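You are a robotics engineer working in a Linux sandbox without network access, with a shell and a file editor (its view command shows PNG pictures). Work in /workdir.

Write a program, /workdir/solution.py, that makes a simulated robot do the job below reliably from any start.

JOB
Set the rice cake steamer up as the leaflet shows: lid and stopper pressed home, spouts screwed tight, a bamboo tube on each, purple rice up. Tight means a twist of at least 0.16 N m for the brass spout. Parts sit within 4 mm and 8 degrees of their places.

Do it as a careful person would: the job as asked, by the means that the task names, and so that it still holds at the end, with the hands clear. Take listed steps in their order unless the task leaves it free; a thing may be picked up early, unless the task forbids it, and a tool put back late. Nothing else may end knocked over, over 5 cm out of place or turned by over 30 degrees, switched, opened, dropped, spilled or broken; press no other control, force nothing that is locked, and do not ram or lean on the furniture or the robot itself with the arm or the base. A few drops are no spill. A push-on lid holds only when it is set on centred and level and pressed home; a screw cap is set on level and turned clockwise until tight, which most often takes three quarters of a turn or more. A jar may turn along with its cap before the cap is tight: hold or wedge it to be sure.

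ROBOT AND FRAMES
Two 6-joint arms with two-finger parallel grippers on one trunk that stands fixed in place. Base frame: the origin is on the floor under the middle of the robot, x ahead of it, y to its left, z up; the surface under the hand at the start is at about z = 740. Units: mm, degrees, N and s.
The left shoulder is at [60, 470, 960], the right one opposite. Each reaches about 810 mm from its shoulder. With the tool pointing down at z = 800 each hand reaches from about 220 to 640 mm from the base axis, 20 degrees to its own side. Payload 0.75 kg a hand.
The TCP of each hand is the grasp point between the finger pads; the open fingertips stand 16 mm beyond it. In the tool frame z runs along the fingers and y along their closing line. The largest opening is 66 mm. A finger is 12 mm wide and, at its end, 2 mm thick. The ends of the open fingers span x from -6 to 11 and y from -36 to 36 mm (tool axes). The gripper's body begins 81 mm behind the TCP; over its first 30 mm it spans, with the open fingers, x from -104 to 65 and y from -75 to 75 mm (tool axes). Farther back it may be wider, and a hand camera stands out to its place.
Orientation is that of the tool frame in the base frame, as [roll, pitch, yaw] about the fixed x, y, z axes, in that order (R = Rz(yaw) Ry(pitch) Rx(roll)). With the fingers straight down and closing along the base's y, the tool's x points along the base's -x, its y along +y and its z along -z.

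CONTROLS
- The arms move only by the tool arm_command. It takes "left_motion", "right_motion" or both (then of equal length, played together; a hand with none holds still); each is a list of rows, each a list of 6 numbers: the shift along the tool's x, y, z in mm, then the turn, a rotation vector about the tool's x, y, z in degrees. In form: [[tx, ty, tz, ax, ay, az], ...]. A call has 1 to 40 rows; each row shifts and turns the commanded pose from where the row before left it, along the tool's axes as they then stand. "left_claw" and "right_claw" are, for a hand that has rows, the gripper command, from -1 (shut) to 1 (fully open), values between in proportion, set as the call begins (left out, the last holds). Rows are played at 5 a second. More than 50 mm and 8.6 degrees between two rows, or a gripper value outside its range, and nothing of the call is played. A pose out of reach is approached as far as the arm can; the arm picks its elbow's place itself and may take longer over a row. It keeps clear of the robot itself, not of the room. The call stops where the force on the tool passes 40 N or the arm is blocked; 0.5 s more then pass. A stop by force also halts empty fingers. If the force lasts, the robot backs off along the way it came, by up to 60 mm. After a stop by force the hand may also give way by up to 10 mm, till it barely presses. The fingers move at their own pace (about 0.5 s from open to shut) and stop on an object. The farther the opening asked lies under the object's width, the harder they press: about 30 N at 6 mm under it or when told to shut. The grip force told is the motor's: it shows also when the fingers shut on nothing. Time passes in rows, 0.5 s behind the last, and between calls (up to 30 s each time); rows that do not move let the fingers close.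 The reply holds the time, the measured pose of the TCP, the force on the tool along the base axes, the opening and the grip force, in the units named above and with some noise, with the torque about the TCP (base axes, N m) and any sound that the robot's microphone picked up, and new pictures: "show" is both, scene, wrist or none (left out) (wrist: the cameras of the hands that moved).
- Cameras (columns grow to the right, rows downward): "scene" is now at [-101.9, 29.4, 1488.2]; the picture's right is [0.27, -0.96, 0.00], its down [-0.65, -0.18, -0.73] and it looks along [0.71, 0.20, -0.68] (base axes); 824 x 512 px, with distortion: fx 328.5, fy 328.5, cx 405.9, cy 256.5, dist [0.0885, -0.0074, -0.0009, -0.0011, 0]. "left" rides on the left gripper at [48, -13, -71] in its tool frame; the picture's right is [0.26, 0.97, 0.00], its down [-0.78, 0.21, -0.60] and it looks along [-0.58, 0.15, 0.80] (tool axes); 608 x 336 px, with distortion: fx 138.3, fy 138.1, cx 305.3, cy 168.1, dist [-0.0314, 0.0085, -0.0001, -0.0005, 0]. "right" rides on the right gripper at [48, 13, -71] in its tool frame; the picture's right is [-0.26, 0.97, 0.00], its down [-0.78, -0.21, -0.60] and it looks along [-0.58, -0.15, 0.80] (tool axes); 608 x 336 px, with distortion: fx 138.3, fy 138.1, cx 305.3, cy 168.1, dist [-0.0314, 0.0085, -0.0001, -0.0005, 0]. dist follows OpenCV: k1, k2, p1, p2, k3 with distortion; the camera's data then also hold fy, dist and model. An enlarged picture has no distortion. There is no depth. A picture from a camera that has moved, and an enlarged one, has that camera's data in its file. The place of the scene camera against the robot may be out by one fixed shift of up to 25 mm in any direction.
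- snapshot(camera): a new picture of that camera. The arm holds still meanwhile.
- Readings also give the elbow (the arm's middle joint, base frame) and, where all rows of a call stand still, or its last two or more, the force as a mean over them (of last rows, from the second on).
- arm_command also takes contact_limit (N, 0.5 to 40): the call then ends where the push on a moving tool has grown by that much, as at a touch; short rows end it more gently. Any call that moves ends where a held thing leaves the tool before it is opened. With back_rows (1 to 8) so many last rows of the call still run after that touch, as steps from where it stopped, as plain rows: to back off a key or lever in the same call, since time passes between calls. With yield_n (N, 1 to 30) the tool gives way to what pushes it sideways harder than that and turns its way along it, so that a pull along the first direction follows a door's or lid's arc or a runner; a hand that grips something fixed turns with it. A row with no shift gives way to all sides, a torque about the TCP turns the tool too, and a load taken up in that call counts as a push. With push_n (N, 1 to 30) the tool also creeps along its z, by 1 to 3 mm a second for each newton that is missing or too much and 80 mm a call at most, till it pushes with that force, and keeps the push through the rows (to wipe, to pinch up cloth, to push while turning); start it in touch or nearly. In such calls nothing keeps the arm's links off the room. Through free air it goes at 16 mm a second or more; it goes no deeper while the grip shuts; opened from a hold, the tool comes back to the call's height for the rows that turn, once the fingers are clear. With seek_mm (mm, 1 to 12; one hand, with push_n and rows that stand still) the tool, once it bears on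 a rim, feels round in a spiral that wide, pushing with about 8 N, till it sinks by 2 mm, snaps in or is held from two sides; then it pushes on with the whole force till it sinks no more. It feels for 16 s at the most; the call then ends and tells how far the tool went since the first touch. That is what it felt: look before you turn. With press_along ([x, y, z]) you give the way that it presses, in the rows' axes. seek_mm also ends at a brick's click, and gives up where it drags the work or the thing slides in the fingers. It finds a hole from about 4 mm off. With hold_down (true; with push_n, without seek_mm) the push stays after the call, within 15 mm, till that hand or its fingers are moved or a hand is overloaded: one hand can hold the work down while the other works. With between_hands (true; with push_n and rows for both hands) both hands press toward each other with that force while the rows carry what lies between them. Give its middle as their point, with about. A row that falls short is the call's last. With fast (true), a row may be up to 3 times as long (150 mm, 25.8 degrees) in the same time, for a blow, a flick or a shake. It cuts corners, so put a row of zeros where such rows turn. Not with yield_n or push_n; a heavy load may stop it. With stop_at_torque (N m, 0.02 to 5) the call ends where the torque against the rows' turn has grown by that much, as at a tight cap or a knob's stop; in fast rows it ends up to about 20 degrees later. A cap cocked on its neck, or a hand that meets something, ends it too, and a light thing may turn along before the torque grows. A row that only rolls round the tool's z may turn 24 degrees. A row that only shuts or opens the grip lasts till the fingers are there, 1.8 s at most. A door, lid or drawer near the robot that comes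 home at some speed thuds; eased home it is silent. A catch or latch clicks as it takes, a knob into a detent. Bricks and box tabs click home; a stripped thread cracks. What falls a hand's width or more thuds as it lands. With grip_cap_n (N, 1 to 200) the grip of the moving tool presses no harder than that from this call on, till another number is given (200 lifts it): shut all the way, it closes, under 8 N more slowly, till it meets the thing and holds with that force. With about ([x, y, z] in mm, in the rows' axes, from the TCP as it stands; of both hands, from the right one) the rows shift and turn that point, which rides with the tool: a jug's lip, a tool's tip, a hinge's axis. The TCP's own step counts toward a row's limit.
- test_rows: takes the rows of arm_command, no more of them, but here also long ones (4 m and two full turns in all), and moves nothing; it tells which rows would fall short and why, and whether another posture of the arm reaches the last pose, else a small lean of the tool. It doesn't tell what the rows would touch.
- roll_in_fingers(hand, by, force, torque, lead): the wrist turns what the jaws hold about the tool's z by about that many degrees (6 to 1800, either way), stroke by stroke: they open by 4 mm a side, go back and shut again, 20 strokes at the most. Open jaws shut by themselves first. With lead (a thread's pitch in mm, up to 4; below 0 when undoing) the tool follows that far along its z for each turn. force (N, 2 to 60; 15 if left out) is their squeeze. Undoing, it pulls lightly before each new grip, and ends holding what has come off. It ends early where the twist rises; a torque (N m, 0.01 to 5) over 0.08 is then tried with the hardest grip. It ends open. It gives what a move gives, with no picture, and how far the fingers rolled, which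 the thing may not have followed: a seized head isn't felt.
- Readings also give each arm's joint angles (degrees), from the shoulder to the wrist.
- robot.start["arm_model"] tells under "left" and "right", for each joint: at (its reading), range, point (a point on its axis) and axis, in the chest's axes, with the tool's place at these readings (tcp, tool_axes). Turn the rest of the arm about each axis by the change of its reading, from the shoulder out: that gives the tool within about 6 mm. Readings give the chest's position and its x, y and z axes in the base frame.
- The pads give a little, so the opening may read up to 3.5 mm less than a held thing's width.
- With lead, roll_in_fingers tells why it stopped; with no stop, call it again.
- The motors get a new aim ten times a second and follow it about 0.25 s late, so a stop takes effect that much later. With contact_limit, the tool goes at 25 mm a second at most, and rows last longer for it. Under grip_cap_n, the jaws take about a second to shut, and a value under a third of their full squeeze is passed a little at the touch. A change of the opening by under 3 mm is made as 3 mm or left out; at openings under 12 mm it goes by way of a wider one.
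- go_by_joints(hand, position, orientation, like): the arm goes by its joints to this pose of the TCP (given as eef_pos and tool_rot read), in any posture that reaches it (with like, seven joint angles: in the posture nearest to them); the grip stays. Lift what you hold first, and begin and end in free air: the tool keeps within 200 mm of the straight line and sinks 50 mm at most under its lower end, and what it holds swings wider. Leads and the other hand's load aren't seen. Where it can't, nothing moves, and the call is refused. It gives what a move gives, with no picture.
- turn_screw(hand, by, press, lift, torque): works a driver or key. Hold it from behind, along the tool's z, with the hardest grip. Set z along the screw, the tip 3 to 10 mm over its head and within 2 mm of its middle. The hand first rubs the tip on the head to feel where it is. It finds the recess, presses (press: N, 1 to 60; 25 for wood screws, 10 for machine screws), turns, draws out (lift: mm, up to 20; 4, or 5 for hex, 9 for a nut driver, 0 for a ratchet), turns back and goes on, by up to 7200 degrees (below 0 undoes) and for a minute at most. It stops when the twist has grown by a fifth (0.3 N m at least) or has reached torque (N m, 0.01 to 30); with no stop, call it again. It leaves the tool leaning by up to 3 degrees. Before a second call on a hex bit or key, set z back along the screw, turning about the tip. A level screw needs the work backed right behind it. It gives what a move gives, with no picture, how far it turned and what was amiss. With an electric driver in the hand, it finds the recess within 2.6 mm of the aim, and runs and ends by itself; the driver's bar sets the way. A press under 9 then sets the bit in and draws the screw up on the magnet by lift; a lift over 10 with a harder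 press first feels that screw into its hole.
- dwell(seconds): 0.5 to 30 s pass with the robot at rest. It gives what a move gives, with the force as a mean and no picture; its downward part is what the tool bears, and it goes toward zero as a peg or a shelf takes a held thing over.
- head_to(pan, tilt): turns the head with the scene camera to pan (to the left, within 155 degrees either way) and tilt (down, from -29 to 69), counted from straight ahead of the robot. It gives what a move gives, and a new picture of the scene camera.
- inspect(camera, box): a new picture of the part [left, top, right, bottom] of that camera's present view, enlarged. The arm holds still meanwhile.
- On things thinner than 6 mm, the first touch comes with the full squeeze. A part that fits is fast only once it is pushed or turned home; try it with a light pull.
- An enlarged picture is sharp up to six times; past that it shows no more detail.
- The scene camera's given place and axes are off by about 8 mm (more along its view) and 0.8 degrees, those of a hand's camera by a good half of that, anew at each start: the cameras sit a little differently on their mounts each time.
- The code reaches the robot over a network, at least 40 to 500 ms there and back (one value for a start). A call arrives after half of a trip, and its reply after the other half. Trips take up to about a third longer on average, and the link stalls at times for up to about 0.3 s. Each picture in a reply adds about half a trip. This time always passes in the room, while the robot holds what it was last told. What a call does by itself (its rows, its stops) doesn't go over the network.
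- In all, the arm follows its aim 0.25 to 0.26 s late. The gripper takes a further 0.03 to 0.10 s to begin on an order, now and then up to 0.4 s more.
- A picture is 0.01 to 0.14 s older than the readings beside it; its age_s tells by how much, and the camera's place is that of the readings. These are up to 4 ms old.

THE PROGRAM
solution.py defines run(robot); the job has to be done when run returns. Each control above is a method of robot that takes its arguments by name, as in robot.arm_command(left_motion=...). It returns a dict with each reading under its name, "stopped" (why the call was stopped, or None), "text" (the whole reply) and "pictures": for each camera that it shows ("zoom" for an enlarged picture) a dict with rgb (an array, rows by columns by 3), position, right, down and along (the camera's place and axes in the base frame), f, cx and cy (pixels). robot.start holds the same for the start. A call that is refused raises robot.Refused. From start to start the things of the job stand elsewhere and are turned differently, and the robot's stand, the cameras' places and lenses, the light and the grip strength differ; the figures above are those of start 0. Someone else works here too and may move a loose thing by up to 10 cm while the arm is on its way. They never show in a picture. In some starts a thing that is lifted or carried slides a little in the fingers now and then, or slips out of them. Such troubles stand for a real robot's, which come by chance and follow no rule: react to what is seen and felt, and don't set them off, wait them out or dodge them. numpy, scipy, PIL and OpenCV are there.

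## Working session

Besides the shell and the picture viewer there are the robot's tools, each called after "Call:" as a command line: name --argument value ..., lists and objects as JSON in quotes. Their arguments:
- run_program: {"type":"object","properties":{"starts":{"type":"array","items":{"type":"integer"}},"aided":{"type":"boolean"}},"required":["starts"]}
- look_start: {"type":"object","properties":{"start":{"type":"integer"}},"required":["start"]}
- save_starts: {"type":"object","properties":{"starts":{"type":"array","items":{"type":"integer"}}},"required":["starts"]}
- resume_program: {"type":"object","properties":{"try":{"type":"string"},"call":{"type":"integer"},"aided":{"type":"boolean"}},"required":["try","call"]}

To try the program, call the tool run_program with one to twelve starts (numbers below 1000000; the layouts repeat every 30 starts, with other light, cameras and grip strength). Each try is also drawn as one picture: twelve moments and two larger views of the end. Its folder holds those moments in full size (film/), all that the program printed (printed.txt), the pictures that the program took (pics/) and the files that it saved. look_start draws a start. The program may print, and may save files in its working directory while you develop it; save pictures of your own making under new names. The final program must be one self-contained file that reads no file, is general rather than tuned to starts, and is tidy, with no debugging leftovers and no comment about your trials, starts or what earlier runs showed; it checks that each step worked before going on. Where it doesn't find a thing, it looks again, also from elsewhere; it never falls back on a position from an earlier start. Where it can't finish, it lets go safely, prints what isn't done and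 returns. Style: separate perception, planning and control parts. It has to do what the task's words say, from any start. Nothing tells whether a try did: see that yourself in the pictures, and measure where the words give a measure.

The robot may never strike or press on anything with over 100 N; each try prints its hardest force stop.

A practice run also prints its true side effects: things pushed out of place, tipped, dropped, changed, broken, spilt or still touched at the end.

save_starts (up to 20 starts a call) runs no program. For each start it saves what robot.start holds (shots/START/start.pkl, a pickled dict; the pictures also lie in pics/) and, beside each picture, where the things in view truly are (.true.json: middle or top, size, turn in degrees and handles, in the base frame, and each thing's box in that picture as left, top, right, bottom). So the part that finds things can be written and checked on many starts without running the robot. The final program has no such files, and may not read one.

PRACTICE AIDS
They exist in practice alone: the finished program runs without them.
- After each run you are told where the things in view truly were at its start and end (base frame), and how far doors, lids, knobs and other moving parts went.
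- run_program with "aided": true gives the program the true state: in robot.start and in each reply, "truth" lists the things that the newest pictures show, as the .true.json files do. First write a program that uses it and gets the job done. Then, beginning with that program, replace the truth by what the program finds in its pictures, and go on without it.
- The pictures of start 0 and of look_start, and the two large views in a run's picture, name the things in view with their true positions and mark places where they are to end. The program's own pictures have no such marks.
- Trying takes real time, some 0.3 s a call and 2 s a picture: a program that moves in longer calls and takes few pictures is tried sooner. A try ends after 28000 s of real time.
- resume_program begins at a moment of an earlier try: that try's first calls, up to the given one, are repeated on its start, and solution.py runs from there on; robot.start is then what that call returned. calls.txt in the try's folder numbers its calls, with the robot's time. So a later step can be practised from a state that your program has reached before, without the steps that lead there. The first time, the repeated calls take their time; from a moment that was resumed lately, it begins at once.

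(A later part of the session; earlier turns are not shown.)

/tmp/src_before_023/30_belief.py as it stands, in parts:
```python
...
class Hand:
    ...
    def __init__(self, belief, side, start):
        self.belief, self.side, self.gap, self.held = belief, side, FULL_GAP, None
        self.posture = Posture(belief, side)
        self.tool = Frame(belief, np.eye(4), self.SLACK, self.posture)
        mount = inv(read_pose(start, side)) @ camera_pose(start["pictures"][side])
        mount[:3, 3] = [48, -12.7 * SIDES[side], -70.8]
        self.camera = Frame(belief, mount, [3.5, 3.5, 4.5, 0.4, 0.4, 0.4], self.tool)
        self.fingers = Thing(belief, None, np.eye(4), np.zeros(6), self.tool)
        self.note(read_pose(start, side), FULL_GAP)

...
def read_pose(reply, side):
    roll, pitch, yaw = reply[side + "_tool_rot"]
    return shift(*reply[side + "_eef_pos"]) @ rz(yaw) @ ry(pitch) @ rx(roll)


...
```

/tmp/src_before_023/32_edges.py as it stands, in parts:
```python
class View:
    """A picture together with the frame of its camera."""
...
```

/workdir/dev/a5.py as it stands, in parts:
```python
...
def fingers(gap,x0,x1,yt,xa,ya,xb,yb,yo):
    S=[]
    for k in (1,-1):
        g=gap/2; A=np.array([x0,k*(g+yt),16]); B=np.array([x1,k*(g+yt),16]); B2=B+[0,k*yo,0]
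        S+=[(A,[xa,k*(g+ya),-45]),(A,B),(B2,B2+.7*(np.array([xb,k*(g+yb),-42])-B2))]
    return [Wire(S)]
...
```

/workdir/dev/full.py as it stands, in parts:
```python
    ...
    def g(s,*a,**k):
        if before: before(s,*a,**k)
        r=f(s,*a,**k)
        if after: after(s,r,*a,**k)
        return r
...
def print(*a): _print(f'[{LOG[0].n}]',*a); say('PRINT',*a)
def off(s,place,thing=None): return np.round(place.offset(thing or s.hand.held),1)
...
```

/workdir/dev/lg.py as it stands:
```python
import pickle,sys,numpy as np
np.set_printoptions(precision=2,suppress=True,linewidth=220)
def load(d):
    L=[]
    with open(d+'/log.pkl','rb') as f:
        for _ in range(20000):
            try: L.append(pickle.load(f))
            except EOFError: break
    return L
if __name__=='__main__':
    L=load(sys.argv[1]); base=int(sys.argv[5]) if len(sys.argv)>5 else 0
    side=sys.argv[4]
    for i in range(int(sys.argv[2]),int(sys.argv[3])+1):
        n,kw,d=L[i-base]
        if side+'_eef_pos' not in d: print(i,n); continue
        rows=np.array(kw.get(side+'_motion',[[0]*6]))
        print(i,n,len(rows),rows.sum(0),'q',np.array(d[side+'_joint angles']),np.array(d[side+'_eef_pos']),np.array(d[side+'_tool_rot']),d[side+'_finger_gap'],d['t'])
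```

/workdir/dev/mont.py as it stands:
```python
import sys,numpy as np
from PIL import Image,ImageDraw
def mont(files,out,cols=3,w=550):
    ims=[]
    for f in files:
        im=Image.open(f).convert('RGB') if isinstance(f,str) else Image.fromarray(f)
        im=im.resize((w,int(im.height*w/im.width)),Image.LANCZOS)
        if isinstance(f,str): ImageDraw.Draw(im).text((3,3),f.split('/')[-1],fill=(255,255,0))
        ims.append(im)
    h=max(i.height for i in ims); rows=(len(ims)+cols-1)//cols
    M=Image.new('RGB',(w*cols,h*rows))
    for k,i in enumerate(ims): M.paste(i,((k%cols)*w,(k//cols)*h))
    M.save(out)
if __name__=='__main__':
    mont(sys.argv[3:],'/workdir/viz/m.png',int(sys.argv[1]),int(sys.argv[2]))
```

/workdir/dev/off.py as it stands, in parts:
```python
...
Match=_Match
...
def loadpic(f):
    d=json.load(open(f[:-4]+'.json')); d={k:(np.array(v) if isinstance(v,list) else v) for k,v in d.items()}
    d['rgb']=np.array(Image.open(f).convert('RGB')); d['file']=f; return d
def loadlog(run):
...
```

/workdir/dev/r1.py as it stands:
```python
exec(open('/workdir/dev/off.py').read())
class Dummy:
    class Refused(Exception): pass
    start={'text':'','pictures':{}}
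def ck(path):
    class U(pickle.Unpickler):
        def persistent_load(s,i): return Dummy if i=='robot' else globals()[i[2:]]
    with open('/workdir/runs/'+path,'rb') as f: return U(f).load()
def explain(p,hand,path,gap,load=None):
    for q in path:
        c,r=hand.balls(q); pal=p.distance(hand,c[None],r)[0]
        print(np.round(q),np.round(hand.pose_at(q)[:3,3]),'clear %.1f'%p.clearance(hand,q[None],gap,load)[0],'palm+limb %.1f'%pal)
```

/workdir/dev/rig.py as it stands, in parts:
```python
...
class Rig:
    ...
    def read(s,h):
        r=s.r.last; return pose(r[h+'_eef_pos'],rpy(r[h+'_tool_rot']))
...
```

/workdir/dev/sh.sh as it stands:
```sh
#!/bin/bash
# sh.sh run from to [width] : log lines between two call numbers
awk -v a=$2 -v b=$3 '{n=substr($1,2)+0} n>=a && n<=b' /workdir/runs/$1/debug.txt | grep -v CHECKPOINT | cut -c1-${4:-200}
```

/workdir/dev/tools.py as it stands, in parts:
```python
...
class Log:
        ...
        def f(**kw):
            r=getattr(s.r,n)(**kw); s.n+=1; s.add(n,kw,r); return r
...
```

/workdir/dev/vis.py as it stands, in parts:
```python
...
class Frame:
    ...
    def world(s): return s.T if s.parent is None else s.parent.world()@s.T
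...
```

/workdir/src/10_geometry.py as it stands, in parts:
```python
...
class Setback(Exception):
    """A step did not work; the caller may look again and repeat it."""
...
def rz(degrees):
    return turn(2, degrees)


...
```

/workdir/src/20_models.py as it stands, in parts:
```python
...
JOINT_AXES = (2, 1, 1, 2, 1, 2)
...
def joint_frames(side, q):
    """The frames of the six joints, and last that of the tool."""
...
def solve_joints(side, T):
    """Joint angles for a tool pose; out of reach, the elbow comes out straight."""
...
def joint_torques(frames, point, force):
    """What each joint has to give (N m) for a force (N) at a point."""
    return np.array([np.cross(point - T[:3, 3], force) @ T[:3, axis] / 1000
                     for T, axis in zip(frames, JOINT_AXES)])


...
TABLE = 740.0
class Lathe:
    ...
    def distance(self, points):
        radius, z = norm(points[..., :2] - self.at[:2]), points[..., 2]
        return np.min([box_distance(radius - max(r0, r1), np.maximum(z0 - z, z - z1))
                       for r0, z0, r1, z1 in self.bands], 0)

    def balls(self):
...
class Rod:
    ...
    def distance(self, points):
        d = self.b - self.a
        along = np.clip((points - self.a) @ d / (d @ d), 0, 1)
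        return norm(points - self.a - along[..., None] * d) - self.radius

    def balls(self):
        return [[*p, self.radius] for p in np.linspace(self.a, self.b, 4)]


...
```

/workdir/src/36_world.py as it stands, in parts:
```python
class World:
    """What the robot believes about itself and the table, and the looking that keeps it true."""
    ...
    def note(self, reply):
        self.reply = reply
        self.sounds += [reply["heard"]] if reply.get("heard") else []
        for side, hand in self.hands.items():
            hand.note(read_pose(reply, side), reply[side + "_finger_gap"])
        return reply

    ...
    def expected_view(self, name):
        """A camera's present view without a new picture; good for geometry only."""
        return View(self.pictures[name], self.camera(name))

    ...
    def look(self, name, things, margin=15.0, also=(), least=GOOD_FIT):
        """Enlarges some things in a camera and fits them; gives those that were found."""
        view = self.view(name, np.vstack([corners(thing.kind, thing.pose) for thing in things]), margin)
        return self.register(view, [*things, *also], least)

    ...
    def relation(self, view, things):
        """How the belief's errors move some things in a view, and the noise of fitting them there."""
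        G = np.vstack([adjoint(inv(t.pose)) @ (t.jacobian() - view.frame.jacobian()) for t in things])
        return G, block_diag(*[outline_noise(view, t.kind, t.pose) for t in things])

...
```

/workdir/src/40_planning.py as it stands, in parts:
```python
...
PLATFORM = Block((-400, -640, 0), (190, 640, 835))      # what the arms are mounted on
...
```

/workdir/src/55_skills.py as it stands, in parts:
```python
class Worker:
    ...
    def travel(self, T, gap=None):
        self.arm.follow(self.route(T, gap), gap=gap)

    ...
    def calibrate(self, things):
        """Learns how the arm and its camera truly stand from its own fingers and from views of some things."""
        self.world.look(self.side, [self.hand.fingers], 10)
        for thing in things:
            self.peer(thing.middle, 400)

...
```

View /workdir/viz/m.png

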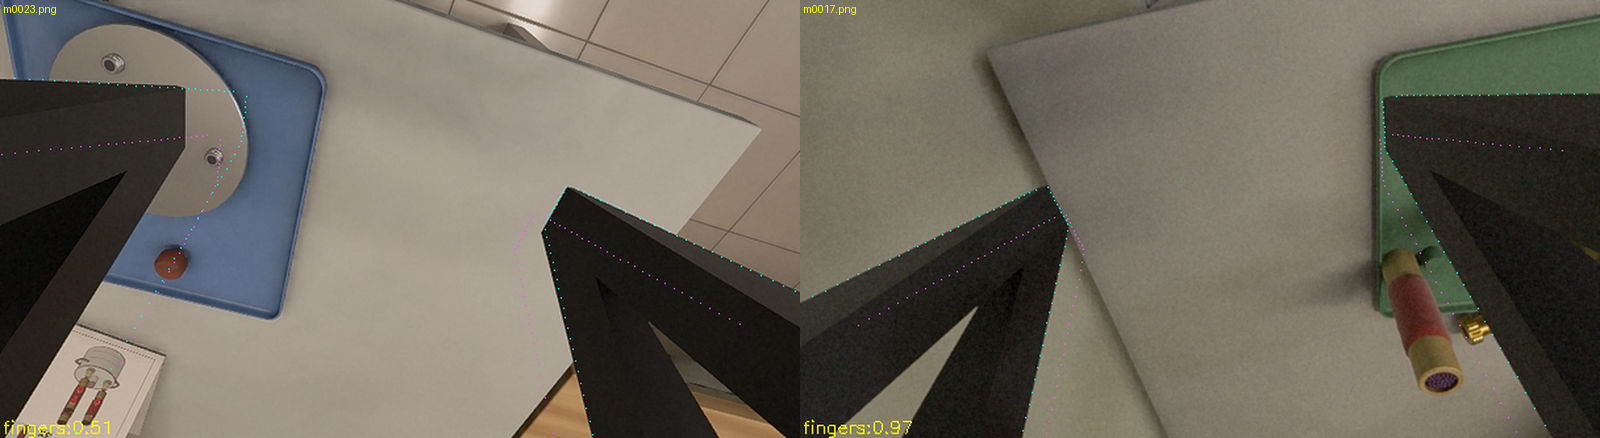

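```bash
cd /workdir; ls shots | wc -l; cat > dev/f1.py <<'E'
exec(open('/workdir/dev/off.py').read())
out=[]
for d in sorted(os.listdir('/workdir/shots'),key=int):
    class Rob: start=pickle.load(open(f'/workdir/shots/{d}/start.pkl','rb'))
    w=World(Rob)
    for s,h in w.hands.items():
        v=w.expected_view(s); G,noise=w.relation(v,[h.fingers]); best=None
        for k in (1,2.2):
            m=Match(v,[h.fingers.kind],[h.fingers.pose],k*k*G@w.belief.cov@G.T+noise,[[]])
            if best is None or m.scores[0]>best.scores[0]+.02: best=m
        out.append([best.scores[0],*best.steps])
        if best.scores[0]<.8 or abs(best.steps[:3]).max()>12: print(d,s,np.round(out[-1],2))
o=np.array(out); g=o[o[:,0]>.8]; print(len(o),len(g),g.mean(0),g.std(0),abs(g).max(0))
E
timeout 500 python3 dev/f1.py
```

```text
20
40 40 [ 0.96 -0.3   0.4  -0.33  0.06  0.19  0.1 ] [0.02 3.62 2.61 4.46 0.27 0.26 0.35] [0.98 8.02 5.96 9.38 0.65 0.58 0.8 ]
```

```bash
cd /workdir; python3 - <<'E'
p='src/30_belief.py'; s=open(p).read()
s=s.replace("[3.5, 3.5, 4.5, 0.4, 0.4, 0.4]","[5, 4, 6.5, 0.4, 0.4, 0.4]")
open(p,'w').write(s)
p='src/55_skills.py'; s=open(p).read()
s=s.replace('''        self.world.look(self.side, [self.hand.fingers], 10)
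        for thing in things:
''','''        for roll in (50, 50, -150, -50):
            if self.world.look(self.side, [self.hand.fingers], 10, least=0.8):
                break
            self.travel(self.hand.pose @ rz(roll))
        else:
            raise Setback(f"the {self.side} camera does not show its fingers")
        for thing in things:
''')
open(p,'w').write(s)
E
cat > dev/f2.py <<'E'
exec(open('/workdir/dev/off.py').read())
for run in sorted(glob.glob('/workdir/runs/02[35]_start*')):
    L=loadlog(run)
    class Rob: start=L[0][2]
    w=World(Rob)
    for n,s in ((17,'right'),(23,'left')):
        h=w.hands[s]; pic=loadpic(L[n][2]['pictures']['zoom']['file']); v=View(pic,h.camera)
        G,noise=w.relation(v,[h.fingers]); m=Match(v,[h.fingers.kind],[h.fingers.pose],G@w.belief.cov@G.T+noise,[[]])
        print(run[-11:],s,np.round([m.scores[0],*m.steps],2))
E
timeout 500 python3 dev/f2.py
```

```text
023_start32 right [ 0.94 -5.56 -0.71 -2.74  0.03 -0.25 -0.53]
023_start32 left [ 0.97 -3.14 -2.03  7.77  0.54  0.2  -0.22]
023_start34 right [ 0.95  8.15  0.27 -5.68 -0.57  0.    0.05]
023_start34 left [ 0.97 -0.2  -0.67 -0.72  0.17  0.35 -0.01]
023_start37 right [ 0.93  9.04  3.26 -2.11 -0.2   0.68 -0.85]
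023_start37 left [ 0.98 -5.35  0.89 10.81  0.41  0.11  0.29]
023_start41 right [ 0.96 -3.3  -1.11  1.84 -0.17  0.1  -0.41]
023_start41 left [ 0.96  0.49  3.57  2.03 -0.18 -0.17  0.33]
023_start42 right [ 0.94  4.43  2.42 -3.49 -0.65 -0.41 -0.14]
023_start42 left [ 0.97 -2.65 -0.94  5.66  0.52  0.46  0.2 ]
023_start44 right [ 0.96 -0.64 -0.01 11.7  -0.18  0.52  0.09]
023_start44 left [ 0.94  3.45 -6.38 -5.11  0.34 -0.01  0.6 ]
023_start45 right [ 0.96  0.03 -2.54  0.36 -0.08  0.19 -0.13]
023_start45 left [ 0.95  1.02 -0.49 -3.26 -0.03 -0.04  0.12]
023_start48 right [ 0.98  7.69  0.57 -1.88  0.32  0.54 -0.12]
023_start48 left [  0.97  11.78  -2.83 -11.54   0.34   0.43   0.17]
025_start34 right [ 0.95  8.16  0.27 -5.68 -0.57  0.    0.05]
025_start34 left [ 0.97 -0.2  -0.67 -0.71  0.17  0.35 -0.01]
025_start42 right [ 0.94  4.42  2.42 -3.49 -0.65 -0.42 -0.14]
025_start42 left [ 0.97 -2.65 -0.93  5.66  0.53  0.46  0.21]
025_start44 right [ 0.96 -0.65 -0.01 11.73 -0.15  0.53  0.1 ]
025_start44 left [ 0.95  3.45 -6.38 -5.11  0.34  0.    0.6 ]
025_start48 right [ 0.97  7.69  0.58 -1.85  0.31  0.54 -0.12]
025_start48 left [  0.97  11.78  -2.83 -11.54   0.33   0.43   0.16]
```

```bash
cd /workdir; dev/sh.sh 025_start42 270 345 230 | grep -v "match.*match" | cut -c1-230 | grep -v "^\[\(29[5-9]\) "
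```

```text
[276 585s] DIP err [-0.6  1.5 -0.4] F [-1.6  2.3 -0.5]
[280 589s] SQUEEZE spout [ 2.5 -0.3 13.6]
[282 592s]  press 11 l [481.3  97.4 875. ]  F [ 2.9 -3.8 18.3] T [-0.01  0.03 -0.02] gap 28.3 32.5
[283 594s]    reply: stopped in row 3 (left hand): the torque grew by the amount asked; the commanded pose is now the measured one
[283 594s] ROLL -153.5 {'stop_at_torque': 0.2} True l [481.3  97.5 875.1]  F [-1.6  0.4  0.5] T [ 0.   -0.2  -0.13] gap 28.3 32.9
[287 598s]    match spout:0.87/87 d[-0.1 -0.4 -0.2  0.1  0.1  0.2] boiler:0.64/63 d[ 0.2 -0.4  0.  -0.1  0.2  0.2] lid:0.84/136 d[0.3 0.2 0.1 0.1 0.1 0.1]
[287 598s]    vs spout true [484.0, 92.0, 869.0] y-171 t0 err [-2.   4.1  2.4] lean 1.4 y91
[287 598s] SEAT spout [ 0.9 -0.2  0.4] lean 1.4
[287 598s]    vs spout true [484.0, 92.0, 869.0] y-171 t0 err [-2.   4.1  2.4] lean 1.4 y91 | lid true [430.0, 82.0, 857.0] y160 t0 err [-2.7  3.6  2. ] lean 0.1 y-79
[287 598s] PRINT Setback: out of the left arm's reach
[289 604s]  follow l [481.8  95.6 905.2] err [ -0.8   0.1 -10. ] [0.6 0.7 0.1] F [ 5.5 -5.5 -0.7] T [0.05 0.01 0.01] gap 41.4 0.1
[290 610s]  follow l [ 289.1  449.4 1062. ] err [-0.9 -0.6  1.9] [-0.2 -0.4  0.3] F [-2.6  0.9 -2.7] T [-0.02 -0.1   0.  ] gap 41.4 0.1
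[294 611s]    match blue tray:0.79/126 d[-4.6 -2.2 -0.4  0.2  0.5  0.1]
[294 611s]    match green tray:0.76/127 d[-2.7 -4.6  0.1  0.6 -0.  -0.2]
[294 611s]    match boiler:0.50/394 d[-2.2 -0.8  3.9  0.1  0.3 -0.3] lid:0.65/346 d[-0.1  1.4 -0.5 -0.2 -0.1 -0.6] spout:0.78/77 d[-0.5 -1.9 -0.8  0.6  0.3 -0.5]
[294 611s]    match leaflet:0.85/38 d[ 3.3  0.3  0.   0.  -0.  -1.2]
[294 611s]    match tube:0.81/160 d[-1.5  0.8  1.2  0.2  0.3  0. ]
[294 611s]    match tube:0.81/156 d[-2.6  2.2  2.   0.2  0.3  0. ]
[294 611s]    match tube:0.82/176 d[-1.1  1.5  1.3 -0.1  0.2  0. ]
[294 611s]    match spout:0.72/57 d[ 1.6 -4.1  1.  -1.2  0.1 -0.1]
[294 611s]    match stopper:0.70/54 d[ 1.8  0.5 -1.6 -0.1  0.1 -0. ]
[294 611s] STOCK blu[478,335,745]l1 gre[497,-285,749]l1 boi[428,86,794]l0 lid[428,86,859]l0F lea[713,100,870]l1 tub[565,-221,818]l0 tub[482,-353,819]l0 tub[407,-260,820]l0 spo[483,96,871]l0F spo[591,-291,755]l101 sto[599,323,760]l
[294 611s] STEP real 773 blu[478,335,745]l1 gre[497,-285,749]l1 boi[428,86,794]l0 lid[428,86,859]l0F lea[713,100,870]l1 tub[565,-221,818]l0 tub[482,-353,819]l0 tub[407,-260,820]l0 spo[483,96,871]l0F spo[591,-291,755]l101 sto[599,3
[294 611s] TAKE right spout [ 591.38 -291.29  754.76] cost 7.0 pitch 120 roll 0 h 25 aux True
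[300 635s]    match spout:0.69/179 d[-1.1  0.2 -1.2 -0.1  0.3 -0. ]
[300 635s]    vs spout true [589.0, -292.0, 757.0] y17 t101 err [ 0.5  2.2 -1.1] lean 100.8 y-122
[301 638s]  follow r [ 591.8 -285.9  765.7] err [-0.3 -0.1  1.2] [-0.1 -0.1  0.1] F [-3.  -0.8 -0.5] T [ 0.02 -0.09 -0.02] gap 31.7 0.0
[301 638s] SQUEEZE spout [ 3.1 -0.3 10.2]
[302 640s] TOOK gap 19.8
[303 642s]  follow r [ 589.7 -287.2  798.5] err [-2.3 -1.5 -7.7] [-0.5  0.7 -0. ] F [ 2.9  1.  -0.7] T [-0.02  0.06  0.04] gap 19.8 32.9
[304 642s]    match spout:0.72/198 d[-0.   0.  -3.3  0.3 -4.  -0. ]
[304 642s] HOLD True gap 19.8 [ 5.4 -0.1  7.8] axis [-0.9  -0.    0.44]
[304 642s]    vs spout true [586.0, -295.0, 790.0] y2 t98 err [-0.5  1.6 -0. ] lean 97.8 y-124
[305 648s]  follow r [ 581.8 -330.3  788.6] err [ 0.6 -2.2  1.3] [-0.2 -0.1  0.1] F [ 3.2  0.8 -0.8] T [-0.04  0.09  0.02] gap 19.8 33.1
[305 648s] BROUGHT [ 0.5 -2.5 23.7] lean 100.8 q [  10.   53.   59.   16.   73. -112.]
[306 648s]    match spout:0.75/185 d[-0.2  0.  -0.3  0.1 -0.3 -0.1]
[306 648s] HOLD True gap 19.8 [ 5.5 -0.1  7.4] axis [-0.9  -0.    0.44]
[306 648s]    vs spout true [587.0, -338.0, 780.0] y72 t101 err [-1.5  0.3  0.9] lean 100.5 y-62
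[307 652s]  follow r [ 580.6 -328.6  771.2] err [-0.7 -1.  -0.6] [-0.1  0.3 -0. ] F [-0.5  0.1 -2.1] T [-0.02  0.02  0.01] gap 19.8 32.8
[311 657s] DIP err [0.6 1.2 1.3] F [ 1.4 -0.2 -0.5]
[311 657s] LOWERED to -1 [0.6 1.2 0.3] F [ 1.4 -0.2 -0.5]
[313 662s]  follow r [ 586.3 -338.1  808.6] err [-1.9  0.1 -4.7] [-0.2  0.5  0.2] F [ 2.8  0.9 -0.7] T [-0.02  0.08  0.02] gap 31.7 0.1
[314 662s]    match spout:0.80/177 d[ 0.1 -0.1  0.5  0.1  0.8 -0. ]
[314 662s]    vs spout true [587.0, -334.0, 757.0] y76 t102 err [-1.2  0.7  0.1] lean 100.9 y-62
[314 662s] TAKE right spout [ 585.78 -333.27  757.15] cost 8.1 pitch 95 roll 1 h 25 aux False
[315 672s]  follow r [ 591.7 -320.6  815.2] err [-0.2  1.2 -0.1] [0.1 0.3 0. ] F [-1.1 -0.4 -1.5] T [ 0.01  0.   -0.02] gap 34.7 0.1
[316 672s]    match spout:0.73/241 d[-2.  -0.6  0.3  0.1  1.4 -0. ] tube:0.87/41 d[-1.3 -0.5  1.4 -0.4 -0.   0.1]
[316 672s]    vs spout true [587.0, -334.0, 757.0] y76 t102 err [-0.9  1.1 -0.1] lean 101.6 y-62
[317 676s]  follow r [ 587.4 -326.   787.7] err [-1.6 -0.9 -2.9] [-0.2  0.1 -0.2] F [-1.  -0.5  0.1] T [ 0.03 -0.04  0.  ] gap 34.7 0.2
[318 678s]  follow r [ 587.7 -324.3  790.7] err [-1.3  0.8  0.2] [ 0.2  0.2 -0.2] F [-4.3 -0.9 -0.8] T [ 0.05 -0.08  0.05] gap 34.7 0.0
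[319 678s]    match spout:0.75/225 d[-0.6  0.2  0.1  0.3  0.8 -0. ] tube:0.85/47 d[-0.2 -0.4 -0.1 -0.2 -0.1  0. ]
[319 678s]    vs spout true [587.0, -334.0, 757.0] y76 t102 err [-0.9  1.1  0. ] lean 101.8 y-62
[320 682s]  follow r [ 587.7 -329.7  769.5] err [ 1.4 -0.3  3.3] [ 0.1 -0.4  0. ] F [3.4 1.2 0.3] T [ 0.    0.03 -0.01] gap 34.7 0.1
[321 683s]  follow r [ 586.5 -330.   767.2] err [ 0.2 -0.6  1. ] [ 0.1 -0.1 -0. ] F [ 2.1  0.7 -0.2] T [-0.01  0.1  -0.01] gap 34.7 0.0
[321 683s] SQUEEZE spout [ 3.7  0.2 10.9]
[322 685s] TOOK gap 19.8
[323 687s]  follow r [ 584.9 -329.8  802.1] err [-1.5  0.1 -4.3] [-0.1  0.5 -0.2] F [-2.9  0.3 -1.8] T [ 0.07 -0.1   0.02] gap 19.8 32.9
[324 687s]    match spout:0.69/142 d[-0.3 -0.1  0.4 -0.   0.3  0.1]
[324 687s] HOLD True gap 19.8 [ 3.9  0.  10. ] axis [1.   0.   0.09]
[324 687s]    vs spout true [586.0, -334.0, 793.0] y74 t101 err [-1.7  1.5 -0.1] lean 102.0 y-65
[325 698s]  follow r [369.9  12.5 962.6] err [ 0.6  0.7 -4.7] [-0.5  0.3  0.1] F [ 1.3  1.2 -1. ] T [ 0.   -0.01  0.06] gap 19.8 33.2
[326 698s]    match lid:0.61/401 d[ 0.   1.3 -1.9 -0.1  0.1 -0. ] boiler:0.57/331 d[-1.6 -0.8  1.6  0.1  0.3  0.3] spout:0.81/159 d[-0.2 -0.2 -0.3  0.3  0.1  0. ] spout:0.40/149 d[ 2.6 -1.1  0.9 -0.4 -1.8 -0.4] stopper:0.66/68 d[-
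[326 698s]    vs lid true [430.0, 82.0, 857.0] y160 t0 err [-1.9  3.9  1.9] lean 0.2 y-79
[327 704s]  follow r [373.4  67.  891.9] err [-0.3 -0.3 -1.3] [-0.5  0.3 -0.1] F [-0.6 -0.4 -0.6] T [ 0.01  0.02 -0.04] gap 19.8 32.6
[327 704s] BROUGHT [-0.4 -0.5 20.6] lean 0.5 q [ 55.  47.  99. 162.  62.  10.]
[328 704s]    match spout:0.74/142 d[ 0.7 -0.2  0.1 -0.3 -0.4 -0.1]
[328 704s] HOLD True gap 19.8 [ 3.8  0.1 10.6] axis [ 1.   -0.    0.09]
[328 704s]    vs spout true [381.0, 75.0, 888.0] y-116 t1 err [-4.   1.6  3.6] lean 0.1 y60
[329 704s]    match lid:0.62/301 d[ 0.1  0.8 -1.  -0.2 -0.  -0.1] boiler:0.56/268 d[-1.4 -0.1  1.4  0.3  0.3  0.3] spout:0.83/160 d[-0.1 -0.4 -0.4  0.2  0.2  0. ] spout:0.83/114 d[ 2.6 -0.9 -2.5  0.1  0.5  0.1] stopper:0.68/68 d[-
[329 704s]    vs lid true [430.0, 82.0, 857.0] y160 t0 err [-1.9  3.9  1.9] lean 0.2 y-79
[330 708s]  follow r [373.3  66.4 881. ] err [-0.   0.4  2.6] [-0.2 -0.7 -0.2] F [-4.8 -6.3  2.2] T [-0.25 -0.02 -0.28] gap 19.8 33.5
[332 710s] DIP err [ 0.5  0.5 10.3] F [-3.  -5.   3.9]
[332 710s] LOWERED to -1 [0.5 0.5 9.3] F [-3.  -5.   3.9]
[334 715s]  follow r [353.9  21.3 874.1] err [-1.1  0.6 -2.2] [-0.3  0.1  0.1] F [ 0.4  0.4 -1.4] T [ 0.04 -0.04 -0.01] gap 34.7 0.0
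[335 715s]    match spout:0.45/224 d[ 0.4 -1.2  4.  -2.8  1.5 -0. ] lid:0.71/154 d[-1.5  0.3  2.5  0.3  0.2  0.3] spout:0.76/156 d[ 1.5  1.1  3.1 -0.2 -0.2  0.3]
[335 715s]    vs spout true [382.0, 73.0, 869.0] y-116 t0 err [-3.6  4.1 12.8] lean 3.6 y60
[336 723s]  follow r [ 289.8 -450.4 1060.9] err [ 0.1 -0.5  1. ] [-0.2 -0.3  0.2] F [-0.6 -0.5 -1.1] T [-0.01 -0.12  0.02] gap 34.7 0.1
[336 723s] STEP real 904 blu[478,335,746]l1 gre[497,-284,749]l1 boi[428,86,794]l0 lid[428,86,859]l0F lea[713,100,870]l1 tub[565,-221,819]l0 tub[481,-353,820]l0 tub[407,-260,819]l0 spo[482,96,871]l0F spo[378,77,882]l4 sto[599,323,7
[336 723s] TAKE left spout [378.38  77.13 881.8 ] cost 2.1 pitch 0 roll 0 h 10 aux False
[337 728s]  follow l [402.1 158.5 975.2] err [ 0.9 -0.8 -1.2] [ 0.3  0.4 -0.1] F [-1.4  0.9 -2.2] T [-0.07 -0.07  0.  ] gap 41.4 0.0
[338 728s]    match spout:0.39/142 d[ 0.1 -0.8  0.7  0.9  1.1  0.4] lid:0.60/170 d[ 0.1  2.1 -0.6  0.  -0.1  0.4] spout:0.79/68 d[ 1.1 -1.5  0.3 -0.3  0.1  0.4]
[339 728s]    match spout:0.32/177 d[ 0.8 -0.6 -1.1  1.1 -1.8 -0.3] boiler:0.58/356 d[-0.3  0.3  1.  -0.2  0.3  0.5] lid:0.58/408 d[-0.5  2.1 -1.1 -0.2 -0.1  0. ] spout:0.77/161 d[ 1.3 -1.4 -0.4  0.4  0.2  0.1] stopper:0.69/65 d[-
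[339 728s] PRINT Setback: the spout is not where it was
[341 737s]  follow l [ 289.8  449.6 1060.6] err [-0.6 -1.   0.7] [0.1 0.  0.2] F [ 0.   0.3 -0.4] T [-0.03  0.09 -0.04] gap 41.4 0.0
[345 738s]    match blue tray:0.79/126 d[-0.4  0.4 -0.6  0.2  0.4 -0. ]
[345 738s]    match green tray:0.75/127 d[-0.1 -2.5  2.9  0.2 -0.3  0.3]
[345 738s]    match boiler:0.54/335 d[-1.1  0.3  2.5 -0.   0.2  0.5] lid:0.64/345 d[-0.7  2.  -0.8 -0.1 -0.1  0.3] spout:0.78/77 d[ 1.5 -3.3 -2.3  0.3  0.1  0.3]
[345 738s]    match leaflet:0.79/38 d[ 3.1 -0.2 -0.7 -0.2 -0.  -1. ]
[345 738s]    match tube:0.81/160 d[-0.9  0.4  0.7  0.2  0.1  0. ]
[345 738s]    match tube:0.81/156 d[-1.3  1.4  1.5  0.4  0.2  0. ]
[345 738s]    match tube:0.82/176 d[-1.2  0.4  1.2 -0.   0.2  0. ]
[345 738s]    match stopper:0.72/55 d[ 1.   0.3 -0.7 -0.5 -0.9 -0. ]
[345 738s]    match spout:0.81/100 d[ 0.9  1.1 -2.8  0.1  0.1  0. ]
[345 738s]    match spout:0.69/73 d[ 4.5  0.5  3.3  5.7 -2.1  0.8]
[345 738s]    match spout:0.38/59 d[ 3.1 -0.8 -1.3  4.3  1.9  0.6]
[345 738s]    match spout:0.46/97 d[ 2.7  2.9 -2.2  8.5  1.9  1.1]
[345 738s]    match spout:0.47/66 d[ 1.4 -0.2  4.2 -5.9 -0.6 -0.8]
[345 738s]    match spout:0.00/0 d[ 44.1  -4.9 -22.2  -0.9  -6.3  -0.1]
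[345 738s]    match spout:0.77/88 d[-0.1  0.8 -1.6 -0.1  0.5 -0. ]
[345 738s]    match spout:0.68/69 d[ 4.1  0.5  3.7  5.8 -1.2  0.8]
[345 738s]    match spout:0.45/73 d[ 8.4 -3.1 -1.1  7.4 -0.3  1. ]
[345 738s]    match spout:0.45/105 d[ 2.9  2.4 -2.6  4.6  0.3  0.6]
[345 738s]    match spout:0.43/64 d[ 4.6  1.6  8.  -5.7  0.8 -0.8]
[345 738s]    match spout:0.00/0 d[ 46.2 -15.  -18.8  -0.5  -4.4  -0.1]
[345 738s] STOCK blu[478,335,745]l1 gre[496,-285,749]l1 boi[430,87,794]l0 lid[430,87,859]l0F lea[716,100,870]l0 tub[565,-221,819]l0 tub[482,-353,820]l0 tub[407,-260,819]l0 spo[484,97,871]l0F spo[380,77,871]l0 sto[599,323,760]l1 sp
[345 738s] STEP real 932 blu[478,335,745]l1 gre[496,-285,749]l1 boi[430,87,794]l0 lid[430,87,859]l0F lea[716,100,870]l0 tub[565,-221,819]l0 tub[482,-353,820]l0 tub[407,-260,819]l0 spo[484,97,871]l0F spo[380,77,871]l0 sto[599,323,7
[345 738s] TAKE left spout [379.79  76.71 870.86] cost 2.8 pitch 0 roll 0 h 10 aux False
```

```bash
cd /workdir; python3 dev/lg.py runs/025_start42 326 335 right; cat > dev/r3.py <<'E'
exec(open('/workdir/dev/r1.py').read())
run,c,n,side=sys.argv[1:5]; n=int(n)
job=ck(f'{run}/ck_job_{c}.pkl'); w,p=job.world,job.planner; L=loadlog(run); w.note(L[n][2]['state']); h=w.hands[side]
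print(h.joints,h.pose)
cs,rs=h.balls(h.joints,h.gap)
for t in w.things:
    d=t.distance(cs)-rs; i=d.argmin(); print(t.kind.name,np.round(t.middle),round(d[i],1),i,np.round(cs[i]))
d=PLATFORM.distance(cs)-rs; i=d[:-11].argmin(); print('platform',d[i],i); d=cs[:,2]-rs-TABLE; print('table',d.min(),d.argmin())
E
python3 dev/r3.py 025_start42 336 331 right; python3 dev/mont.py 2 800 runs/025_start42/m0329.png runs/025_start42/m0335.png
```

```text
326 inspect
327 arm_command 11 [-80.01  -3.61  39.33 -27.88 -10.46  -1.01] q [ 54.9  46.9   0.   98.7 160.8  61.5   7.9] [368.8  70.4 888.7] [  33.5  -85.  -141.8] 19.8 703.5
328 inspect
329 inspect
330 arm_command 6 [-14.26  -0.36  -3.1   -0.01   0.14   0.2 ] q [ 54.9  48.8   0.   98.3 161.1  63.2   6.8] [368.8  69.1 877.5] [  35.5  -84.3 -143.9] 19.8 708.0
331 arm_command 3 [-17.27  -1.46  -3.31   0.07  -2.14   0.32] q [ 54.9  48.8   0.   98.3 161.1  63.2   6.8] [368.8  69.2 877.4] [  36.1  -84.3 -144.6] 19.8 709.4
332 arm_command 1 [18.42  1.58  3.55 -0.04  1.65 -0.51] q [ 54.9  48.7   0.   98.3 161.1  62.9   6.7] [369.   69.4 877.2] [  38.5  -84.4 -146.9] 19.8 710.5
333 arm_command 3 [ 0. -0.  0.  0.  0.  0.] q [ 55.   48.7   0.   98.2 160.5  62.8   7. ] [366.5  70.7 877.3] [  39.1  -84.4 -146.9] 34.5 712.1
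334 arm_command 10 [  0.49  -4.48 -50.08   0.56   0.14  -0.54] q [ 53.   45.2   0.  110.  159.4  70.8   5.1] [349.2  24.1 870.9] [  39.4  -84.7 -147. ] 34.7 715.0
335 inspect
[ 54.66  48.91  98.03 162.37  63.35   9.14] [[ -0.04   0.94   0.33 373.79]
 [ -0.08  -0.34   0.94  65.71]
 [  1.     0.01   0.09 879.59]
 [  0.     0.     0.     1.  ]]
blue tray [478. 335. 746.] 191.3 21 [367.  83. 878.]
green tray [ 497. -284.  749.] 91.8 16 [335. -45. 791.]
boiler [428.  86. 794.] 16.6 44 [379.  16. 875.]
lid [428.  86. 859.] 12.3 44 [379.  16. 875.]
leaflet [713. 100. 870.] 298.8 5 [399. -42. 856.]
tube [ 565. -221.  819.] 207.2 5 [399. -42. 856.]
tube [ 481. -353.  820.] 219.7 62 [ 291. -144.  904.]
tube [ 407. -260.  819.] 101.4 62 [ 291. -144.  904.]
spout [482.  96. 871.] 79.3 20 [390.  75. 878.]
spout [378.  77. 882.] -1.2 20 [390.  75. 878.]
stopper [599. 323. 760.] 324.9 20 [390.  75. 878.]
spout [ 469. -300.  755.] 205.9 14 [ 307. -122.  862.]
platform 80.16196442821725 0
table 21.758600743356283 15
```

View /workdir/viz/m.png

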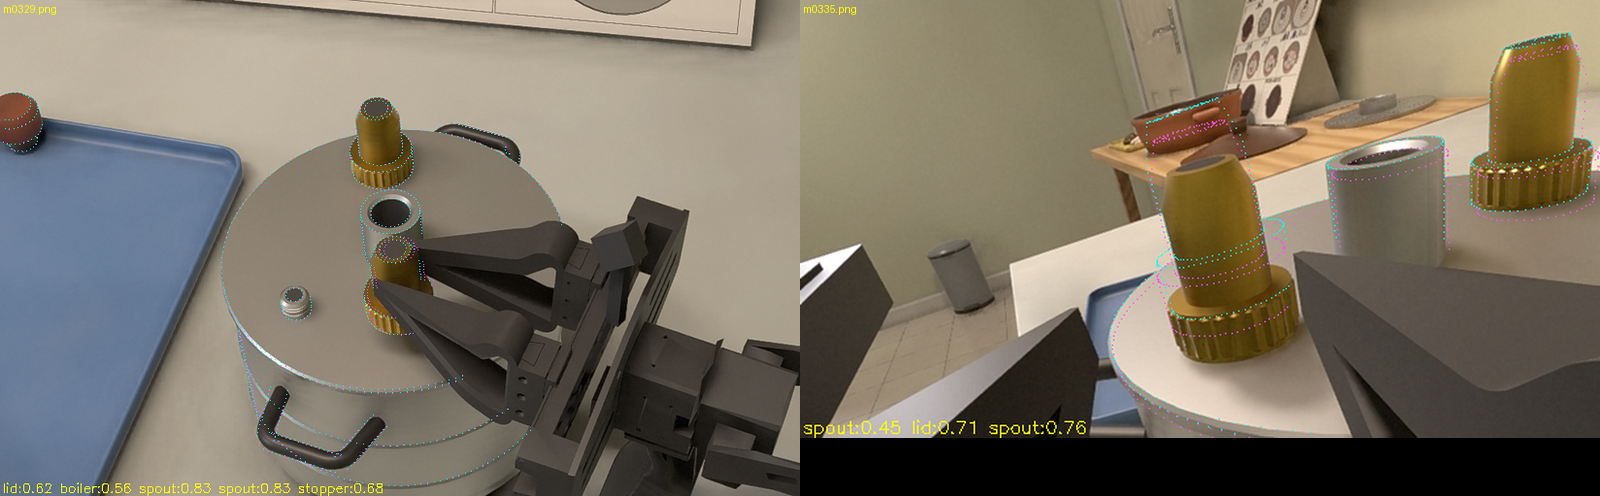

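```bash
cd /workdir; cat > dev/lf.py <<'E'
exec(open('/workdir/dev/off.py').read())
run,a,b,side=sys.argv[1:5]; L=loadlog(run)
for n in range(int(a),int(b)+1):
    nm,kw,d=L[n]
    if side+'_force' in d:
        q=solve_joints(side,read_pose(d,side)); fr=joint_frames(side,q); F=np.array(d[side+'_force']); T=np.array(d[side+'_ft_torque'])
        tq=joint_torques(fr,fr[-1][:3,3],F)+np.array([T@f[:3,ax] for f,ax in zip(fr,JOINT_AXES)])
        print(n,nm,np.round(q,1),d[side+'_eef_pos'],'F',F,'T',T,'tq',np.round(tq,2),d[side+'_finger_gap'])
E
python3 dev/lf.py 025_start42 325 334 right; grep -h "DIP" runs/025_*/debug.txt | awk '{$1="";$2="";print}' | sed 's/\[ */[/g' | awk '{z=$5; gsub(/\]/,"",z); if (z>2||z<-2) print}' | head -50; grep -h "DIP" runs/025_*/debug.txt | wc -l
```

```text
325 arm_command [ 40.7  43.6  94.3 121.2  81.   29.8] [366.0, 15.3, 958.4] F [ 1.3  1.2 -1. ] T [ 0.   -0.01  0.06] tq [-0.2   0.54 -0.02  0.05 -0.33  0.  ] 19.8
327 arm_command [ 54.9  46.8  98.9 160.7  61.4   8. ] [368.8, 70.4, 888.7] F [-0.6 -0.4 -0.6] T [ 0.01  0.02 -0.04] tq [ 0.16  0.42  0.38 -0.05 -0.1   0.02] 19.8
330 arm_command [ 54.9  48.7  98.4 161.1  63.2   6.9] [368.8, 69.1, 877.5] F [-4.8 -6.3  2.2] T [-0.25 -0.02 -0.28] tq [ 0.36 -0.52  1.28 -0.22  0.37 -0.12] 19.8
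331 arm_command [ 54.9  48.7  98.4 161.2  63.1   6.7] [368.8, 69.2, 877.4] F [-4.6 -7.5  8.1] T [-0.58  0.02 -0.42] tq [-0.26 -3.8  -0.31  0.1   1.17 -0.2 ] 19.8
332 arm_command [ 54.9  48.6  98.4 161.   62.9   6.8] [369.0, 69.4, 877.2] F [-3.  -5.   3.9] T [-0.47 -0.05 -0.24] tq [-0.17 -1.58  0.35 -0.06  0.43 -0.21] 19.8
333 arm_command [ 55.   48.6  98.3 160.5  62.8   7. ] [366.5, 70.7, 877.3] F [-2.6 -3.9  2. ] T [-0.26  0.04 -0.26] tq [-0.05 -0.61  0.63  0.    0.2  -0.06] 34.5
334 arm_command [ 53.   45.2 110.1 159.3  70.8   5.2] [349.2, 24.1, 870.9] F [ 0.4  0.4 -1.4] T [ 0.04 -0.04 -0.01] tq [-0.09  0.69  0.24  0.01 -0.24 -0.03] 34.7
  DIP err [0.7 -1.6 7.3] F [-0.7 0.6 0.4]
  DIP err [0.4 0.5 -0.5] F [-2.5 3.6 -4.9]
  DIP err [-0. -0. -0.1] F [-2.5 3.6 -4.9]
  DIP err [-0.2 0. 3.9] F [-0.6 -0.7 0.4]
  DIP err [0.1 -0.8 -1.8] F [3.1 -3.4 1.2]
  DIP err [0.1 -0.5 3.8] F [0.2 -1.3 0.1]
  DIP err [-0.4 -1. -0.3] F [-2.2 1.1 -1.3]
  DIP err [-0.4 0.6 -0.5] F [0.2 -0.4 0.5]
  DIP err [0.6 -0.5 2.3] F [0.7 -1. 0.2]
  DIP err [0.2 -0.3 6.1] F [-0.8 1.6 -1. ]
  DIP err [-0.8 -0.8 -3. ] F [-0.3 0.4 -1.3]
  DIP err [-0.8 -1.8 -1.6] F [-0.8 -0.3 -1.4]
  DIP err [0. -0.6 -0.8] F [1. -0.3 -0.9]
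  DIP err [-0. -1.1 2.7] F [-3.4 2. -1.7]
  DIP err [1.7 -1.1 7.3] F [1.3 -0.6 1.5]
  DIP err [0.4 0.8 2.6] F [-1.5 -0.4 0.1]
  DIP err [-0.9 0.7 -0.2] F [-1.5 1.4 0.2]
  DIP err [-0.6 1. -7. ] F [-1.1 1.8 -0.4]
  DIP err [1.5 -1.2 3.8] F [2.3 -1.7 0.4]
  DIP err [0.3 -0.3 2.2] F [-3.5 2.8 -1.1]
  DIP err [-0.4 -0. 3.4] F [-3.3 3.4 -2.1]
  DIP err [1.3 -0.9 3. ] F [3.6 -4.6 0.7]
  DIP err [-0.6 1.5 -0.4] F [-1.6 2.3 -0.5]
  DIP err [1.1 -1.4 -0.3] F [1.4 -2. 0.1]
  DIP err [-1.8 1.9 -1.6] F [-0.9 0.7 0. ]
  DIP err [1.6 1.2 2.8] F [-0.6 -1.4 2. ]
  DIP err [0.3 0.2 -0.2] F [3.4 -6.3 4.6]
  DIP err [-0.4 1. 2.4] F [-2.8 2.2 -0.2]
  DIP err [0.9 -0. -1.2] F [-0.6 0.3 -0.7]
  DIP err [0.2 0.9 -0.5] F [-3.2 2.6 -1.1]
  DIP err [0.1 0.1 -1.9] F [-0.3 0.3 0.9]
  DIP err [0.7 -0.6 -1.3] F [-0.4 -0.5 0.2]
  DIP err [0.2 -1.2 5.3] F [-1.6 1.6 -1.1]
  DIP err [0.4 -0.2 -3. ] F [-1.6 -0.7 -1.4]
  DIP err [-0.2 1. -1.3] F [1.2 -1.5 -2.5]
  DIP err [0. -0. -0.3] F [1.2 -1.5 -2.5]
  DIP err [0.6 -1.2 6.5] F [1.7 -1.3 0.2]
  DIP err [1.1 2.4 3.6] F [-1.1 -1.8 -0.4]
  DIP err [0.4 0.3 -0.5] F [-0.3 -1. 3. ]
  DIP err [-0. 0. -0.1] F [-0.3 -1. 3. ]
  DIP err [-0.2 0.2 -1.2] F [-1.7 1.3 -1.3]
  DIP err [0.3 -0.6 -0.2] F [0.1 -0.8 -1.1]
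  DIP err [-0.8 1.5 -1.8] F [0.7 0.6 -1.1]
  DIP err [-0.5 0.2 -0.2] F [-2.1 2. -4.2]
  DIP err [0.1 -0. -0.2] F [4.7 -3.7 1.3]
  DIP err [-0.6 -0.2 -1.8] F [3.3 -3.5 0.4]
  DIP err [0.3 0.1 2.1] F [0.2 0.3 0.2]
  DIP err [0.4 0. -0.9] F [3.7 -3.8 0.6]
  DIP err [-0.5 0.7 -0.4] F [0. 0.4 -0.9]
  DIP err [-0.1 -0. -0.9] F [0.7 -1.8 1.5]
123
```

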